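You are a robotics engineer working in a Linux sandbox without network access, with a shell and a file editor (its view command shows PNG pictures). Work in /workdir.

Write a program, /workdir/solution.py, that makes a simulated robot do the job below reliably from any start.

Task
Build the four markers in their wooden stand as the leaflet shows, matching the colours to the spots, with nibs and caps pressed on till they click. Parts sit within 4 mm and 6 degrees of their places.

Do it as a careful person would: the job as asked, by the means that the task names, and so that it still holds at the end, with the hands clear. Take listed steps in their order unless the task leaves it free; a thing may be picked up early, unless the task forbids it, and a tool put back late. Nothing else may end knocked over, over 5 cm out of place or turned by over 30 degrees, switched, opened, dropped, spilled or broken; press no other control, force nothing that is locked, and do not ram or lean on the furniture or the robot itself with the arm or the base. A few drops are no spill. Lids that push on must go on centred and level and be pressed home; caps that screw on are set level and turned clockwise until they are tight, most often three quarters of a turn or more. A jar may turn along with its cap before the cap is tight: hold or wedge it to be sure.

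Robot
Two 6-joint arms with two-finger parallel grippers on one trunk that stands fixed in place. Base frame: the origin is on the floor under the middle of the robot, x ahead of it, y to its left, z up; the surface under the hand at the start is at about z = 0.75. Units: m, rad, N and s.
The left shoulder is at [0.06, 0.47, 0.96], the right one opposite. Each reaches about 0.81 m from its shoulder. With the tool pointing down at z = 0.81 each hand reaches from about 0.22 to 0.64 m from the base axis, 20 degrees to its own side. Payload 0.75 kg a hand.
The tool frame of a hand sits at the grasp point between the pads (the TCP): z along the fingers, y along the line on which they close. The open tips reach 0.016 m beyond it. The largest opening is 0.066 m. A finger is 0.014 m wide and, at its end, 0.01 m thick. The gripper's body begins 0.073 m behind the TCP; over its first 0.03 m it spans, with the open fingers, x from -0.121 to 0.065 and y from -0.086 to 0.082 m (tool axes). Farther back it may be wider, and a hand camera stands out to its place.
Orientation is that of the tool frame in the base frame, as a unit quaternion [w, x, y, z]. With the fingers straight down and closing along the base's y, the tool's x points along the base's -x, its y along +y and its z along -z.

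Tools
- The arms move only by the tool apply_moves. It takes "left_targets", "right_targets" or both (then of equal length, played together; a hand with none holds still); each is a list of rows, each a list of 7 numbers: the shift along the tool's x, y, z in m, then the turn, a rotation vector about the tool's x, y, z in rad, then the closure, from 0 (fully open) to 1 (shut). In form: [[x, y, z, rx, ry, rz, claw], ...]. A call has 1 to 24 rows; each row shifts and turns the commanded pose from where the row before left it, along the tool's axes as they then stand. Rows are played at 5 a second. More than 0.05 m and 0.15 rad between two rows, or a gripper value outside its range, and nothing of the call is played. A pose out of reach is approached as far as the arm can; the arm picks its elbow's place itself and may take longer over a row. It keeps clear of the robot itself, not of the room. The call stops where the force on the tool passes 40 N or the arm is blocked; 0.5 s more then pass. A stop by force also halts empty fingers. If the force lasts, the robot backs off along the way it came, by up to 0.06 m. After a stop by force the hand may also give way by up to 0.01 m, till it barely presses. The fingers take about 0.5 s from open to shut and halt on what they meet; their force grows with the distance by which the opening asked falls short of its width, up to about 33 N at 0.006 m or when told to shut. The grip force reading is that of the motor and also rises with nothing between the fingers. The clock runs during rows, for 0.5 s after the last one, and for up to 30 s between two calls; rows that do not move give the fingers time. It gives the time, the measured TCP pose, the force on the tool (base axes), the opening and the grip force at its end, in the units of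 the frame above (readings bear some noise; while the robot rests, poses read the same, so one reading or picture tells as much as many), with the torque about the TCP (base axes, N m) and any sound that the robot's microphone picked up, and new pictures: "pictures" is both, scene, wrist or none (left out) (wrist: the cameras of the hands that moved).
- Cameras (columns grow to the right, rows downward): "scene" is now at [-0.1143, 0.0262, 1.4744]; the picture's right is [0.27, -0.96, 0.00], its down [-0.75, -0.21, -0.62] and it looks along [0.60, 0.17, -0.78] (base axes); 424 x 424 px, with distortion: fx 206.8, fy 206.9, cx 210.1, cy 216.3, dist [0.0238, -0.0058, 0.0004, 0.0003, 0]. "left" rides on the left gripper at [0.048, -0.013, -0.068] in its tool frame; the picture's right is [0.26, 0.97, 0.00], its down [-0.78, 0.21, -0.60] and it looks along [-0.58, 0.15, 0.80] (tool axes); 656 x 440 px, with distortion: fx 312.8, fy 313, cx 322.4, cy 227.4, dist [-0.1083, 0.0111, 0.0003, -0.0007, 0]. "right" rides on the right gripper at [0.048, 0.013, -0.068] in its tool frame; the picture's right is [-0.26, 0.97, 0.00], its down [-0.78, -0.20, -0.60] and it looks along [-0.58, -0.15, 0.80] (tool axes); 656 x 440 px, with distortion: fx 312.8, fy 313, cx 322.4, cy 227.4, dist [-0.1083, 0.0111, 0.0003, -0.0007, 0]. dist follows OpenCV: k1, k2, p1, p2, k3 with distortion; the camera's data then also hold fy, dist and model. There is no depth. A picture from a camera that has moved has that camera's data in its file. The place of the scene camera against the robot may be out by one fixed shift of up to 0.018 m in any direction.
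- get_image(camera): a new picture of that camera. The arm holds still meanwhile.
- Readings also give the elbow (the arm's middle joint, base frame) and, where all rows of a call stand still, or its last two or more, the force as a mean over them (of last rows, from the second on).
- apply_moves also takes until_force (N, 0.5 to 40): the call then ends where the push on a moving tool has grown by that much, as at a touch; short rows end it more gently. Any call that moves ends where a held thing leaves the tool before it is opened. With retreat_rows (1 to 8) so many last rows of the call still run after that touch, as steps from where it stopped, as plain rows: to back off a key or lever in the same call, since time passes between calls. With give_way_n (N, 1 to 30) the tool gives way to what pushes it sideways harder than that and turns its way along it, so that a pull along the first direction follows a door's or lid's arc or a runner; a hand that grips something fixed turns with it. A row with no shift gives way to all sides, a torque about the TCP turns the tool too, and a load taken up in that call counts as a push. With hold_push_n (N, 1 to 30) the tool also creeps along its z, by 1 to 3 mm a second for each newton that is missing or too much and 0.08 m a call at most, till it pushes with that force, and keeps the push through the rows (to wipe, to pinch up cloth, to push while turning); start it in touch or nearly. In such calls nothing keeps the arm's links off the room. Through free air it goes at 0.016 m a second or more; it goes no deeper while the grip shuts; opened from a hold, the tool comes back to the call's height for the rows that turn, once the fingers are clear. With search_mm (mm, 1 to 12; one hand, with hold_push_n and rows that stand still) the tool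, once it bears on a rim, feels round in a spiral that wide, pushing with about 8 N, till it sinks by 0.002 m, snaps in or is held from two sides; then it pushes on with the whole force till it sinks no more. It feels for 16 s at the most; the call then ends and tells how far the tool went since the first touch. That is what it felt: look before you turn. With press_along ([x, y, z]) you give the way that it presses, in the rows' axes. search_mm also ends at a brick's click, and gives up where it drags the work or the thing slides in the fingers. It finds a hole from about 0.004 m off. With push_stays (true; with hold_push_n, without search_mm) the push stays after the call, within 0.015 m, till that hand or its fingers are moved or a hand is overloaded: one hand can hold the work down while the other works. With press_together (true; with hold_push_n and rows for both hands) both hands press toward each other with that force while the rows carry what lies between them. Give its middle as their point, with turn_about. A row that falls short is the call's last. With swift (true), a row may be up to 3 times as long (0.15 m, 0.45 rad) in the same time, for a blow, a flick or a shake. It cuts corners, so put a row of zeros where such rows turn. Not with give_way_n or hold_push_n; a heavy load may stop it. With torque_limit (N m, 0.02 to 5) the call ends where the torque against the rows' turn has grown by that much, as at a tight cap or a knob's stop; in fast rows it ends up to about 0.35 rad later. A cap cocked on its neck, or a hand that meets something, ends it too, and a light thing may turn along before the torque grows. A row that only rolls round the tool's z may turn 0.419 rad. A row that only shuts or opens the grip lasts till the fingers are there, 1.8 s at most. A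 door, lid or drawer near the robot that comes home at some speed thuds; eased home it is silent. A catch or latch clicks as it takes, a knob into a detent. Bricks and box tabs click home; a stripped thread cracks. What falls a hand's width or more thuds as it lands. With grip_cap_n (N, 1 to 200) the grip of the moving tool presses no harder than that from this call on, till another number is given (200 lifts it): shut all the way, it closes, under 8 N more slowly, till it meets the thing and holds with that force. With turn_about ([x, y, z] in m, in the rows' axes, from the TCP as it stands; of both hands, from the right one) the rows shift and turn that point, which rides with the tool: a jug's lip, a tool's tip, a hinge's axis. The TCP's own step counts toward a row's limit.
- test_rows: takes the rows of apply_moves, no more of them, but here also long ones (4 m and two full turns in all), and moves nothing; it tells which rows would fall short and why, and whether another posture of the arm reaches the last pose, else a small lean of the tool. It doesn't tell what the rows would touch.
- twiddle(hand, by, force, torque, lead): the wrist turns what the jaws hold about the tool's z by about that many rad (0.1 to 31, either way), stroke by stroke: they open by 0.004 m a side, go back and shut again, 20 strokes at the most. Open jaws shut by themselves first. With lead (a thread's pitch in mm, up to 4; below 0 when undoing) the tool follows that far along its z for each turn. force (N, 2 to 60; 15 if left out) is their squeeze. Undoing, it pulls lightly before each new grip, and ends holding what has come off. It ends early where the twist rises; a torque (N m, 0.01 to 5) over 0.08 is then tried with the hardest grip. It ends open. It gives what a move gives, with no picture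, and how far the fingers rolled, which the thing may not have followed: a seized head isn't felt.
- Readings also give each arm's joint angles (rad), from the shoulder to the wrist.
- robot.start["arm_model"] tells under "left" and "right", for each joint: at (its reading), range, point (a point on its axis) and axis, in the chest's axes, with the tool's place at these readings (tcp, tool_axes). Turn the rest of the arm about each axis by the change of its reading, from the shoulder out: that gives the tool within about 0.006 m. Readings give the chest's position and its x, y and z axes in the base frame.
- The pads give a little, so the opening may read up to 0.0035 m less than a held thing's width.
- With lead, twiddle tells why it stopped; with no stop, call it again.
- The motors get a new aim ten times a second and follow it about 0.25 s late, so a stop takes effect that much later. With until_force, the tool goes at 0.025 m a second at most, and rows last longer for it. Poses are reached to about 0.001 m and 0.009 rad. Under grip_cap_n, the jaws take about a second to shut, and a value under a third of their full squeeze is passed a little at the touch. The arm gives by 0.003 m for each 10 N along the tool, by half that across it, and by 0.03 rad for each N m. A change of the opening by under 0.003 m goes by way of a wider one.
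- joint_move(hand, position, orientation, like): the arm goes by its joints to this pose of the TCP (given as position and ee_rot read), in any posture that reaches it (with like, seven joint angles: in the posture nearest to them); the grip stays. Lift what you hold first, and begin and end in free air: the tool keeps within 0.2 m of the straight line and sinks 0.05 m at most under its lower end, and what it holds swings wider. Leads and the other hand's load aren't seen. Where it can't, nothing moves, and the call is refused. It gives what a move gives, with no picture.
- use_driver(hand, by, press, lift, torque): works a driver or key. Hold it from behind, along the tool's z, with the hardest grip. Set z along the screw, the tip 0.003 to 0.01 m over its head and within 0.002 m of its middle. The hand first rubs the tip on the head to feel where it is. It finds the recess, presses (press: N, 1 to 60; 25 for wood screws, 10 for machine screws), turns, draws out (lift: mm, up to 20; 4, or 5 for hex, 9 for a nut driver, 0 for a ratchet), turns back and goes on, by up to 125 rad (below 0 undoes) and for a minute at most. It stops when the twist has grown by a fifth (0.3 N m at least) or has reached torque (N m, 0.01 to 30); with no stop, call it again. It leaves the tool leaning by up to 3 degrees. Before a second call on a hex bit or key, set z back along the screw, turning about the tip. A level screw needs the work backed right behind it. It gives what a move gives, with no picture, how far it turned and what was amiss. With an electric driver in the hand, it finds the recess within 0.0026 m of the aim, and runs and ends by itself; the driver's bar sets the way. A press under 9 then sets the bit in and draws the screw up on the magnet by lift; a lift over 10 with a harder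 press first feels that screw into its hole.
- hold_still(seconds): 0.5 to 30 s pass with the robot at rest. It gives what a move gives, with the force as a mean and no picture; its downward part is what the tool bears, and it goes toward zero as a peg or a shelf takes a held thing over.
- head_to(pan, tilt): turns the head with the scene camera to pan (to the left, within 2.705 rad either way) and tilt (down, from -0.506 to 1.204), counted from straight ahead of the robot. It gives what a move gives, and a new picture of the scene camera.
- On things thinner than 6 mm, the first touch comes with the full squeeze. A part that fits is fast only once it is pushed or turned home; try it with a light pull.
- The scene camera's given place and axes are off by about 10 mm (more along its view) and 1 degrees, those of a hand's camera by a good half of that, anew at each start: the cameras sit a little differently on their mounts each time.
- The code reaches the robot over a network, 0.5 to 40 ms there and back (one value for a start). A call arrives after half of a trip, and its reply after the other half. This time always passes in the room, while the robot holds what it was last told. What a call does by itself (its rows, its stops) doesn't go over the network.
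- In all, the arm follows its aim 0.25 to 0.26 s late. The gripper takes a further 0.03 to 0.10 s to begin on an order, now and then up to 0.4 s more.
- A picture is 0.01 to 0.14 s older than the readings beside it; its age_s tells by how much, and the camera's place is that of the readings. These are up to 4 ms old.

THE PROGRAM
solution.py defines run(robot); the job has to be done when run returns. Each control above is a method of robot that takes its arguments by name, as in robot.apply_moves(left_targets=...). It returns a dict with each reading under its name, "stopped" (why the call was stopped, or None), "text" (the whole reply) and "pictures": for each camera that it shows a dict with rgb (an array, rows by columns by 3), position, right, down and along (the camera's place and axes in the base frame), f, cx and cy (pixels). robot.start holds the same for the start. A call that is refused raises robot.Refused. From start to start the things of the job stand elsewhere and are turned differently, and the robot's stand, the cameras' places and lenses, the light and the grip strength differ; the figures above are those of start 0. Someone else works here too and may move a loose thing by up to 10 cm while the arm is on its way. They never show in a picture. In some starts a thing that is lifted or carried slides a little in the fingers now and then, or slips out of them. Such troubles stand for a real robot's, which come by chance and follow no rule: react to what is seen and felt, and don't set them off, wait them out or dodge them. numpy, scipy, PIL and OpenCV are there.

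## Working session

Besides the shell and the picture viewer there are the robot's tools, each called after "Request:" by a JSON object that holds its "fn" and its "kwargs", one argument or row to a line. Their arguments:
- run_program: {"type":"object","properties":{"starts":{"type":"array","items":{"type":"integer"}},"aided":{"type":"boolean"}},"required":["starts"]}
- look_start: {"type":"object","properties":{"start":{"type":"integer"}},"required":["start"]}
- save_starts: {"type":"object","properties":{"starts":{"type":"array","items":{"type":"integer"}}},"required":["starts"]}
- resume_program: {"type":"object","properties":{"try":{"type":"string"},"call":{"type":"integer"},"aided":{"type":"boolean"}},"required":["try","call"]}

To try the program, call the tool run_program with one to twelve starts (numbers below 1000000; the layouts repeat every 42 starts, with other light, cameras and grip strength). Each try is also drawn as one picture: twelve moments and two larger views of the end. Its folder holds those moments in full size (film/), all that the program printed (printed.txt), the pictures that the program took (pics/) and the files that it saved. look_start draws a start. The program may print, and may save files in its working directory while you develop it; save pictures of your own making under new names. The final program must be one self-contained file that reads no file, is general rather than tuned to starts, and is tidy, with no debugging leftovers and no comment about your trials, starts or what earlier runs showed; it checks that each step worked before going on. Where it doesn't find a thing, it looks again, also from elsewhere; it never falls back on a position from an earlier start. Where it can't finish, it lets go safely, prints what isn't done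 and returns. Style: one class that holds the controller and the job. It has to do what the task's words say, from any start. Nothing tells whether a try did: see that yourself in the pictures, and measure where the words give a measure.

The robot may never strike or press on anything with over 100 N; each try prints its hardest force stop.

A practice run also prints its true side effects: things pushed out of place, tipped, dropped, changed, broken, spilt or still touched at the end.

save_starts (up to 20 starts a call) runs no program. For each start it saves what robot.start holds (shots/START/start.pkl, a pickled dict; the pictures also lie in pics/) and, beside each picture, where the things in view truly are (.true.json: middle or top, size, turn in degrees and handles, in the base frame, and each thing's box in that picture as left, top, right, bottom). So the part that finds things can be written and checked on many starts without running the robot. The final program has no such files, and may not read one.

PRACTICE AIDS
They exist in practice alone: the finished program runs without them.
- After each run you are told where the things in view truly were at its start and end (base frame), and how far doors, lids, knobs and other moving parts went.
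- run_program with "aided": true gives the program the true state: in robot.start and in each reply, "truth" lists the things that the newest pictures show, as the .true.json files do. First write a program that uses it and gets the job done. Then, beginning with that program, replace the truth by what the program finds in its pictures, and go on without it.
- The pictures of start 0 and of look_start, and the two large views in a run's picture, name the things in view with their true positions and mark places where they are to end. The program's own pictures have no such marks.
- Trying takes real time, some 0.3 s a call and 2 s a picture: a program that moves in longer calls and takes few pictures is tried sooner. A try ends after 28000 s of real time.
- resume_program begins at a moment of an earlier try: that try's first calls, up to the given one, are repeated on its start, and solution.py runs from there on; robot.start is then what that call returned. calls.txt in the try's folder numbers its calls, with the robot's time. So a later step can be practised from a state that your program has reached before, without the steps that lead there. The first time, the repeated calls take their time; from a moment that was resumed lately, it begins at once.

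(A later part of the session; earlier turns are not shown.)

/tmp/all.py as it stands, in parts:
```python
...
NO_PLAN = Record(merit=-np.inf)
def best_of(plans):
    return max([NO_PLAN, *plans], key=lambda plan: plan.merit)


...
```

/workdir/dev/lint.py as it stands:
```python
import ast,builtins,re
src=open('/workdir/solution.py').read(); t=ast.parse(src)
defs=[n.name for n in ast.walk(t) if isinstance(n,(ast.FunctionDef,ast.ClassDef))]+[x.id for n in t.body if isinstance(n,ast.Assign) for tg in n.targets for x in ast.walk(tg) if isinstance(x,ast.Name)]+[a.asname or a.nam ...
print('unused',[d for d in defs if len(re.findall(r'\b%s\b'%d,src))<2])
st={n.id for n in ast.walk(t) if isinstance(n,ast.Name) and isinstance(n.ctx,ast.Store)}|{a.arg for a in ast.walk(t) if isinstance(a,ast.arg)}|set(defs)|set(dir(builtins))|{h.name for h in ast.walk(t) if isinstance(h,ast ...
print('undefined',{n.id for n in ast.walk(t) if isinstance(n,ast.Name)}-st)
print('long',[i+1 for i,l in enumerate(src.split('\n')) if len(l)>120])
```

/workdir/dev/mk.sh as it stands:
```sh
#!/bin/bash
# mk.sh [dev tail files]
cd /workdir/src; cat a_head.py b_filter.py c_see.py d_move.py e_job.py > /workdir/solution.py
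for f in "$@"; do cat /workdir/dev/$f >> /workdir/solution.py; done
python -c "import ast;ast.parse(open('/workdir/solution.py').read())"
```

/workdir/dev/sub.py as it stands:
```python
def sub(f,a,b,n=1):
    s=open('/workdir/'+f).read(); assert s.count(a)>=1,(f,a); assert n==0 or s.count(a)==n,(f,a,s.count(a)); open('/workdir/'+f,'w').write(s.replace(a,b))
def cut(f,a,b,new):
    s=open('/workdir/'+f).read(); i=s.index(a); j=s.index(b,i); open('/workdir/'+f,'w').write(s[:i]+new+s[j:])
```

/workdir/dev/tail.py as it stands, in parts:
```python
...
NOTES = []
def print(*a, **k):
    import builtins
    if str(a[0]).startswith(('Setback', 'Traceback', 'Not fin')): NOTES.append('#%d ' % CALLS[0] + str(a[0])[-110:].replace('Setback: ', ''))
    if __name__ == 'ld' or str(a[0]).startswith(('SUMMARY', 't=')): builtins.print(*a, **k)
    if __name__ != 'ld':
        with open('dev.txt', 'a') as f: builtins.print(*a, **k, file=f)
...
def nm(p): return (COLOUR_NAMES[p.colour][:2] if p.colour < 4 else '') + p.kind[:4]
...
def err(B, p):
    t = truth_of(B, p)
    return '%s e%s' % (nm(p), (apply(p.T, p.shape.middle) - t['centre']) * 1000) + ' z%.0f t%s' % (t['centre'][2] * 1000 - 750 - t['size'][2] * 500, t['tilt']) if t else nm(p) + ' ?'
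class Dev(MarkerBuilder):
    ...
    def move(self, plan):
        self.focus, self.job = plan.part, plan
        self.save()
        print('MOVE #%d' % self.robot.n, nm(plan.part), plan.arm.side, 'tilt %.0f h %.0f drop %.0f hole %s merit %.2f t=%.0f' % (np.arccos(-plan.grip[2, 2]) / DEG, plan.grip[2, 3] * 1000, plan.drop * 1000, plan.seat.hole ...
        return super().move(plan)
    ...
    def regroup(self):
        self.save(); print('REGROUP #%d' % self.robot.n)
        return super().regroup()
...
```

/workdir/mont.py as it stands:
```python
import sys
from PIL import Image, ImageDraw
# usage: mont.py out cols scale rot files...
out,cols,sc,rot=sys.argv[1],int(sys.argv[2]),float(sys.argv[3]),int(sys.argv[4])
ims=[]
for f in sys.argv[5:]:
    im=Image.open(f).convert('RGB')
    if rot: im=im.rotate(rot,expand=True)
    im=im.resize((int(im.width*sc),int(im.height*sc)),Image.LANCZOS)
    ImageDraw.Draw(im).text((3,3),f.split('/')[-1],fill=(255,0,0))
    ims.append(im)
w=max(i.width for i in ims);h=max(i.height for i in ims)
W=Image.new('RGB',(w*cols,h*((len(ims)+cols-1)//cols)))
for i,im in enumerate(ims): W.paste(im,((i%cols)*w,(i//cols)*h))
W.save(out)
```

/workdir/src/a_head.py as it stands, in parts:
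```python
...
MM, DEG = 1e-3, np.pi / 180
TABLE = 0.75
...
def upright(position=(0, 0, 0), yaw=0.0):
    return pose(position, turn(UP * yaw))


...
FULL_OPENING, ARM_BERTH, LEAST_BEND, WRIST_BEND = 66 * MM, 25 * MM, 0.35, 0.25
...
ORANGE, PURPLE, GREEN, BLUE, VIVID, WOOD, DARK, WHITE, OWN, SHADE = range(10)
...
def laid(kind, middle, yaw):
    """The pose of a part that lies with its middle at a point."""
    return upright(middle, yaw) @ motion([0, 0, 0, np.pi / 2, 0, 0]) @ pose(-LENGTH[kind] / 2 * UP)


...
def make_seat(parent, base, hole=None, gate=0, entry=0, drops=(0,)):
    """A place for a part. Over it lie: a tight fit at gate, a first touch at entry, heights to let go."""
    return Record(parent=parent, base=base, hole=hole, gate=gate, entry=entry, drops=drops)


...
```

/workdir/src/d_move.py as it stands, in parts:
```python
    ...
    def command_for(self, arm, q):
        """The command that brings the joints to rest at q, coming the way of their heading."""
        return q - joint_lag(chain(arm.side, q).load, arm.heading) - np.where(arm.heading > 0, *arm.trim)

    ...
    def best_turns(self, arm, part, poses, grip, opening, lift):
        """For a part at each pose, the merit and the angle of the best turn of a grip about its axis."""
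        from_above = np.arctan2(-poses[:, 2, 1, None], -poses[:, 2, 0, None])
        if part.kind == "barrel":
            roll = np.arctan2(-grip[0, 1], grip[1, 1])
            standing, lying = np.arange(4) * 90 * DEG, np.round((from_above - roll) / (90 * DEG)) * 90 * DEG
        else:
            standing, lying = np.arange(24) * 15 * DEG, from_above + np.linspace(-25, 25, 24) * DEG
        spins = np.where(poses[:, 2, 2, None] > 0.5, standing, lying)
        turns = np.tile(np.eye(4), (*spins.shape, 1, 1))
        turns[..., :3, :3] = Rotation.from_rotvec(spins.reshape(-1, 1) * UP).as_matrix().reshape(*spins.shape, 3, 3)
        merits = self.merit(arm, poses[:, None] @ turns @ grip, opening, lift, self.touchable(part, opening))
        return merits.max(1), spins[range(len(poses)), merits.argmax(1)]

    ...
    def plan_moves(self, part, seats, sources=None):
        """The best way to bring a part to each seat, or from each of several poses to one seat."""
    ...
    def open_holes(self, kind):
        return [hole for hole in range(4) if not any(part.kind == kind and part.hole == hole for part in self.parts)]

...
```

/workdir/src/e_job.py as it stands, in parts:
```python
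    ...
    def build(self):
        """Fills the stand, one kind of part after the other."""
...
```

View /tmp/a.png

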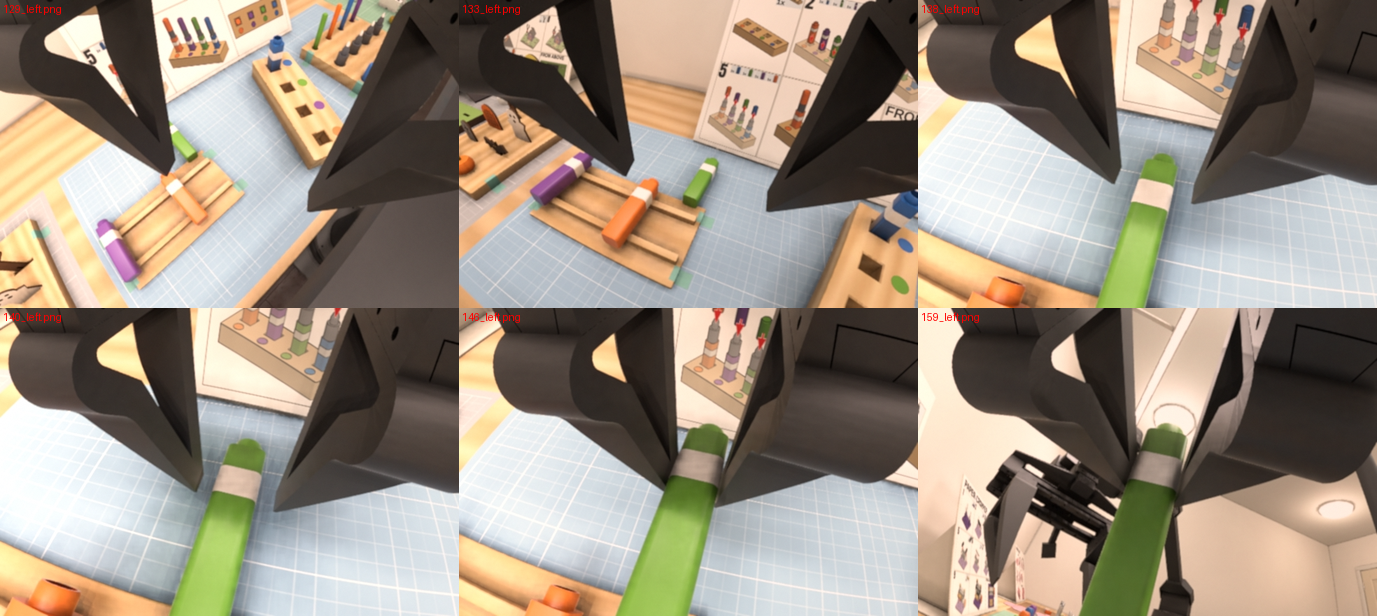

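```bash
cd /workdir/dev; cat > x13.py <<'E'
RESUME=('069_start244182',82)
def main(B):
    global on_edge
    B.saving=False
    g=B.parts[GREEN]; g.strayed=g.lost=True; g.failures=1
    for a in B.arms:
        a.opening=FULL_OPENING; a.trim[:]=0; a.command=B.command_for(a,a.q)
    old=B.next_move
    def nxt(kind):
        if kind!='barrel' or not {2,3}&set(B.open_holes('barrel')): raise KeyError('done')
        return old(kind)
    B.next_move=nxt
    oh=B.take_hold
    def th(arm,part,c):
        NOTES.append('#%d hold %s corners %s width %.1f'%(B.robot.n,nm(part),c,arm.width*1000)); oh(arm,part,c)
    B.take_hold=th
    ol=B.look
    def lk(arm):
        v=ol(arm); p=B.focus
        if p is not None and p.kind=='barrel' and abs(p.T[2,2])<0.5: print('      roll %.0f'%(np.arctan2(p.T[2,1],p.T[2,0])/DEG%90))
        return v
    B.look=lk
    def go():
        try: B.build()
        except KeyError: pass
    go()
    real=on_edge
    for part,spots,yaws in ((g,[(0.357,0.24),(0.37,0.25)],(90,100)),(B.parts[BLUE],[(0.45,0.27),(0.44,0.3),(0.42,0.25)],(45,60,135,150))):
        on_edge=lambda k,T: True
        seats=[make_seat(None,laid('barrel',[x,y,TABLE+0.0128],yaw*DEG)@upright(yaw=45*DEG)) for x,y in spots for yaw in yaws]
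        B.caution=0; plan=best_of(B.plan_moves(part,seats)); B.caution=1
        if plan is NO_PLAN: NOTES.append('no staging plan'); on_edge=real; continue
        try: B.move(plan)
        except Setback as s: NOTES.append('staging: %s'%s); B.regroup()
        on_edge=real
        NOTES.append('#%d staged %s'%(B.robot.n,err(B,part)))
        if not part.parent in B.arms: part.lost,part.hole=True,None
        go()
        NOTES.append('#%d after %s'%(B.robot.n,err(B,part)))
E
./mk.sh tail.py x13.py
```

```text
(no output)
```

Request:
{"fn": "resume_program", "kwargs": {
  "try": "068_start244182",
  "call": 101,
  "aided": true
}}

```text
start 244182: the program ran to its end; ended at 345 s after 130 calls; force stops 0; side effects: none; picture: runs/072_start244182/film.png
truly, at the start (base frame, m): marker stand middle [0.357, 0.133, 0.768], turned -22.0 degrees; orange marker barrel middle [0.362, 0.375, 0.775], turned -90.0 degrees; orange ink cartridge middle [0.42, -0.055, 0.802], turned -90.0 degrees; purple marker barrel middle [0.366, 0.482, 0.775], turned -92.0 degrees; purple ink cartridge middle [0.42, -0.155, 0.802], turned -90.0 degrees; green marker barrel middle [0.356, 0.332, 0.775], turned -94.0 degrees; green ink cartridge middle [0.42, -0.005, 0.802], turned -90.0 degrees; blue marker barrel middle [0.357, 0.429, 0.775], turned -91.0 degrees; blue ink cartridge middle [0.42, -0.105, 0.802], turned -90.0 degrees; marker nib middle [0.36, -0.005, 0.797], turned -90.0 degrees; orange round cap middle [0.3, -0.155, 0.789], turned -90.0 degrees; marker nib middle [0.36, -0.055, 0.797], turned -90.0 degrees; purple round cap middle [0.3, -0.105, 0.789], turned -90.0 degrees; marker nib middle [0.36, -0.105, 0.797], turned -90.0 degrees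; green round cap middle [0.3, -0.055, 0.789], turned -90.0 degrees; marker nib middle [0.36, -0.155, 0.797], turned -90.0 degrees
truly, at the end (base frame, m): marker stand middle [0.356, 0.133, 0.768], turned -22.0 degrees; orange marker barrel middle [0.362, 0.375, 0.775], turned -90.0 degrees; orange ink cartridge middle [0.42, -0.055, 0.802], turned -90.0 degrees; purple marker barrel middle [0.366, 0.482, 0.775], turned -92.0 degrees; purple ink cartridge middle [0.42, -0.155, 0.802], turned -90.0 degrees; green marker barrel middle [0.384, 0.13, 0.802], turned 161.0 degrees; green ink cartridge middle [0.42, -0.005, 0.802], turned -90.0 degrees; blue marker barrel middle [0.435, 0.109, 0.802], turned -112.0 degrees; blue ink cartridge middle [0.42, -0.105, 0.802], turned -90.0 degrees; marker nib middle [0.36, -0.005, 0.797], turned -90.0 degrees; orange round cap middle [0.3, -0.155, 0.789], turned -90.0 degrees; marker nib middle [0.36, -0.055, 0.797], turned -90.0 degrees; purple round cap middle [0.3, -0.105, 0.789], turned -90.0 degrees; marker nib middle [0.36, -0.105, 0.797], turned -90.0 degrees; green round cap middle [0.3, -0.055, 0.789], turned -90.0 degrees; marker nib middle [0.36, -0.155, 0.797], turned -90.0 degrees
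SUMMARY ['#98 hold grbarr corners False width 18.7', '#136 hold grbarr corners True width 23.3', '#164 staged grbarr e[3.4 2.0 0.8] z-32 t90', '#187 hold grbarr corners True width 23.6', '#212 after grbarr e[5.3 3.5 -0.0] z8 t0', 'no staging plan']
t=345 calls=212 cpu=35
```

```bash
cd /workdir; sed -n '/SEARCH #164/,$p' runs/072_start244182/dev.txt | cut -c1-125 | head -34; ls runs/072_start244182/pics/*.png | xargs -n1 basename | tr '\n' ' '; python mont.py /tmp/a.png 4 0.55 180 $(ls runs/072_start244182/pics/*.png | tail -12)
```

```text
SEARCH #164 grbarr
 #171 look l jump[0.3 0.1 0.3] R? SY n7 miss [] grbarr e[3.3 2.0 0.7] z-32 t90 shNone stan e[4.4 3.0 0.0] z0 t0
      roll 45
 #175 look l jump[-0.4 0.3 -0.2] RY SY n5 miss [] grbarr e[3.5 3.0 0.3] z-32 t90 sh0.81 stan e[4.4 2.9 0.0] z0 t0
      roll 56
 #178 look l jump[0.1 0.1 0.3] RY SY n6 miss [] grbarr e[3.5 3.0 0.2] z-32 t90 sh0.81 stan e[4.3 2.9 0.0] z0 t0
      roll 54
FOUND #178 grbarr e[3.5 3.0 0.2] z-32 t90 None None
MOVE #178 grbarr left tilt 60 h 52 drop 0 hole 2 merit 0.78 t=291
 #182 look l jump[0.0 -0.4 0.9] R? SY n2 miss [] grbarr e[3.5 3.0 0.5] z-32 t90 sh0.83 stan e[4.4 2.9 -0.0] z0 t0
      roll 51
 #184 look l jump[-0.4 0.6 -0.7] R? SY n2 miss [] grbarr e[3.6 3.0 0.4] z-32 t90 sh0.81 stan e[4.5 2.8 -0.0] z0 t0
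      roll 49
 #189 look l jump[0.1 0.2 0.1] R? SY n2 miss [] grbarr e[3.5 3.4 0.8] z14 t90 sh0.78 stan e[4.6 2.8 -0.0] z0 t0
      roll 49
 #198 look l jump[-0.1 -0.2 -0.0] RY S? n12 miss [] grbarr e[4.7 3.0 0.3] z119 t0 sh0.62 stan e[4.6 2.8 -0.0] z0 t0
 #199 look r jump[0.5 -0.1 -0.9] RY SY n9 miss [] grbarr e[4.8 3.1 -0.0] z119 t0 sh0.79 stan e[4.5 3.0 -0.0] z0 t0
 #201 look l jump[0.2 0.3 -0.5] RY SY n14 miss [] grbarr e[4.6 3.0 0.6] z47 t0 sh0.61 stan e[4.5 3.0 -0.0] z0 t0
 #202 look r jump[-0.1 0.4 -0.0] RY SY n9 miss [] grbarr e[4.6 3.2 -0.1] z47 t0 sh0.82 stan e[4.5 3.0 -0.0] z0 t0
 #204 look r jump[0.1 -0.6 -0.1] RY SY n9 miss [] grbarr e[5.0 3.2 0.2] z40 t0 sh0.82 stan e[4.4 3.0 -0.0] z0 t0
  LOWER #204 est miss [0.6 -0.8]
 #205 steer miss[-0.2 -0.2 0.1] rot[0.1 0.0 0.0] F[-5.3, 4.5, 6.5] [-0.2 -0.2 20.1]
 #206 steer miss[0.9 -0.1 1.8] rot[-0.0 -0.2 0.2] F[-5.5, 3.3, 6.6] [1.1 -0.3 9.8]
 #207 steer miss[0.3 0.3 1.0] rot[-0.0 -0.0 0.1] F[-6.4, 3.4, 6.9] [0.5 0.3 1.0]
 #212 look r jump[-0.1 0.2 -0.6] RY SY n8 miss [] grbarr e[5.3 3.5 -0.0] z8 t0 sh0.81 stan e[4.9 3.2 -0.0] z0 t0
SUMMARY ['#98 hold grbarr corners False width 18.7', '#136 hold grbarr corners True width 23.3', '#164 staged grbarr e[3.4 2.
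t=345 calls=212 cpu=35
129_left.png 133_left.png 138_left.png 140_left.png 146_left.png 159_left.png 160_right.png 162_left.png 163_right.png 166_right.png 173_right.png 181_left.png 184_left.png 189_left.png 202_left.png 203_right.png 205_left.png 206_right.png 208_right.png 211_right.png 218_right.png 226_left.png 230_left.png 233_left.png 238_left.png 240_left.png 245_left.png 255_left.png 256_right.png 258_left.png 259_right.png 262_right.png 270_right.png 
```

View /tmp/a.png

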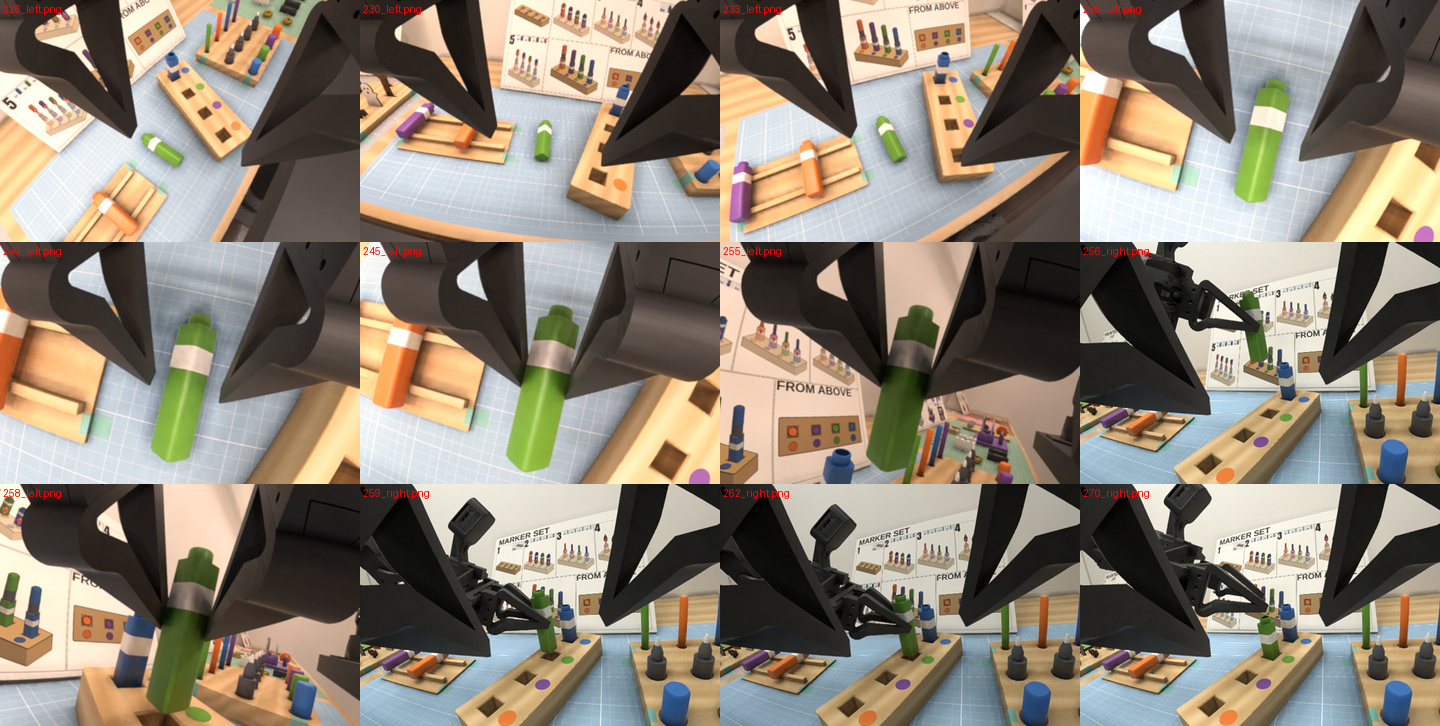

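```bash
cd /workdir; python - <<'E'
import sys; sys.path.insert(0,'/workdir/dev')
from sub import *
sub('src/d_move.py','''            roll = np.arctan2(-grip[0, 1], grip[1, 1])
            standing, lying = np.arange(4) * 90 * DEG, np.round((from_above - roll) / (90 * DEG)) * 90 * DEG
''','''            standing, lying = np.arange(4) * 90 * DEG, from_above - np.arctan2(-grip[0, 1], grip[1, 1])
            if not on_edge(part.kind, poses[0]):
                lying = np.round(lying / (90 * DEG)) * 90 * DEG
''')
sub('dev/x13.py','''((g,[(0.357,0.24),(0.37,0.25)],(90,100)),(B.parts[BLUE],[(0.45,0.27),(0.44,0.3),(0.42,0.25)],(45,60,135,150)))''',
'''((g,[(0.357,0.237)],(90,)),(g,[(0.45,0.27),(0.44,0.3),(0.42,0.25),(0.29,0.27),(0.37,0.25)],(20,30,150,160)),(g,[(0.45,0.27),(0.44,0.3),(0.42,0.25),(0.29,0.27),(0.37,0.25),(0.27,0.05)],(210,240,270,300,330)))''')
E
cd dev; ./mk.sh tail.py x13.py
```

```text
(no output)
```

Request:
{"fn": "resume_program", "kwargs": {
  "try": "068_start244182",
  "call": 101,
  "aided": true
}}

```text
start 244182: the program ran to its end; ended at 577 s after 294 calls; force stops 0; side effects: none; picture: runs/073_start244182/film.png
truly, at the start (base frame, m): marker stand middle [0.357, 0.133, 0.768], turned -22.0 degrees; orange marker barrel middle [0.362, 0.375, 0.775], turned -90.0 degrees; orange ink cartridge middle [0.42, -0.055, 0.802], turned -90.0 degrees; purple marker barrel middle [0.366, 0.482, 0.775], turned -92.0 degrees; purple ink cartridge middle [0.42, -0.155, 0.802], turned -90.0 degrees; green marker barrel middle [0.356, 0.332, 0.775], turned -94.0 degrees; green ink cartridge middle [0.42, -0.005, 0.802], turned -90.0 degrees; blue marker barrel middle [0.357, 0.429, 0.775], turned -91.0 degrees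; blue ink cartridge middle [0.42, -0.105, 0.802], turned -90.0 degrees; marker nib middle [0.36, -0.005, 0.797], turned -90.0 degrees; orange round cap middle [0.3, -0.155, 0.789], turned -90.0 degrees; marker nib middle [0.36, -0.055, 0.797], turned -90.0 degrees; purple round cap middle [0.3, -0.105, 0.789], turned -90.0 degrees; marker nib middle [0.36, -0.105, 0.797], turned -90.0 degrees; green round cap middle [0.3, -0.055, 0.789], turned -90.0 degrees; marker nib middle [0.36, -0.155, 0.797], turned -90.0 degrees
truly, at the end (base frame, m): marker stand middle [0.357, 0.134, 0.768], turned -21.0 degrees; orange marker barrel middle [0.362, 0.375, 0.775], turned -90.0 degrees; orange ink cartridge middle [0.42, -0.055, 0.802], turned -90.0 degrees; purple marker barrel middle [0.366, 0.482, 0.775], turned -92.0 degrees; purple ink cartridge middle [0.42, -0.155, 0.802], turned -90.0 degrees; green marker barrel middle [0.385, 0.131, 0.802], turned 160.0 degrees; green ink cartridge middle [0.42, -0.005, 0.802], turned -90.0 degrees; blue marker barrel middle [0.435, 0.111, 0.802], turned -111.0 degrees; blue ink cartridge middle [0.42, -0.105, 0.802], turned -90.0 degrees; marker nib middle [0.36, -0.005, 0.797], turned -90.0 degrees; orange round cap middle [0.3, -0.155, 0.789], turned -90.0 degrees; marker nib middle [0.36, -0.055, 0.797], turned -90.0 degrees; purple round cap middle [0.3, -0.105, 0.789], turned -90.0 degrees; marker nib middle [0.36, -0.105, 0.797], turned -90.0 degrees; green round cap middle [0.3, -0.055, 0.789], turned -90.0 degrees; marker nib middle [0.36, -0.155, 0.797], turned -90.0 degrees
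SUMMARY ['#98 hold grbarr corners False width 19.0', '#137 hold grbarr corners True width 23.3', '#162 staged grbarr e[2.9 1.5 0.8] z-32 t90', '#185 hold grbarr corners True width 23.1', '#210 after grbarr e[4.9 3.4 -0.1] z8 t0', '#222 hold grbarr corners True width 23.3', '#245 staged grbarr e[2.5 1.2 0.8] z-32 t90', '#268 hold grbarr corners True width 23.3', '#294 after grbarr e[3.1 2.6 0.1] z8 t0', '#304 hold grbarr corners True width 23.3', '#329 staged grbarr e[2.6 2.0 1.0] z-32 t90', '#350 hold grbarr corners True width 23.1', '#376 after grbarr e[3.3 3.5 -0.1] z8 t0']
t=577 calls=376 cpu=73
```

```bash
cd /workdir/dev; ./mk.sh; python lint.py; cp ../solution.py solution_074.py; wc -l ../solution.py; diff solution_067.py ../solution.py
```

```text
unused ['run', '__init__', 'ORANGE', 'PURPLE', 'GREEN', 'BLUE']
undefined set()
long []
1775 ../solution.py
316a317,325
> def on_edge(kind, T):
>     """Whether a part is a barrel that lies on one of its edges. It is then held across its corners."""
>     return kind == "barrel" and min(abs(T[2, :2])) > np.sin(18 * DEG)
> 
> 
> def width_to_grip(kind, T):
>     return 2 * RADIUS[kind] + 5 * MM * on_edge(kind, T)
> 
> 
1206c1215,1217
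<             standing, lying = np.arange(4) * 90 * DEG, np.round(from_above / (90 * DEG)) * 90 * DEG
---
>             standing, lying = np.arange(4) * 90 * DEG, from_above - np.arctan2(-grip[0, 1], grip[1, 1])
>             if not on_edge(part.kind, poses[0]):
>                 lying = np.round(lying / (90 * DEG)) * 90 * DEG
1217d1227
<         width = 2 * RADIUS[part.kind]
1220a1231
>         width, roll = width_to_grip(part.kind, sources[0]), 45 * DEG * on_edge(part.kind, sources[0])
1222c1233
<             grip = pose(height * MM * UP, tool_axes(0, tilt * DEG)) @ pose([-2 * MM, 0, -depth * MM])
---
>             grip = pose(height * MM * UP, tool_axes(roll, tilt * DEG)) @ pose([-2 * MM, 0, -depth * MM])
1318c1329
<         """The move that is easiest and least in the way of those that are still to come."""
---
>         """The move that is easiest and least in the way of those to come. Fallen parts go first."""
1325a1337,1340
>         def worth(plan):
>             fallen = plan.part.strayed and plan.part.T[2, 2] < 0.5
>             return plan.merit + 4 * fallen - 6 * sum(blocks(plan, later) for later in plans)
> 
1339c1354
<         return max(plans, key=lambda plan: plan.merit - 6 * sum(blocks(plan, later) for later in plans))
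---
>         return max(plans, key=worth)
1547c1562
<         if not -4 * MM < arm.width - 2 * RADIUS[part.kind] < 2 * MM:
---
>         if not -4 * MM < arm.width - width_to_grip(part.kind, planned) < 2 * MM:
1550c1565
<         self.take_hold(arm, part)
---
>         self.take_hold(arm, part, on_edge(part.kind, planned))
1554,1555c1569,1570
<     def take_hold(self, arm, part):
<         """The pads centre the part between them and turn it flat against themselves."""
---
>     def take_hold(self, arm, part, by_corners):
>         """The pads centre the part between them and turn its sides or its corners against themselves."""
1562c1577
<         self.put(part, arm, held, np.zeros(6))
---
>         self.put(part, arm, held @ upright(yaw=45 * DEG * by_corners), np.zeros(6))
```

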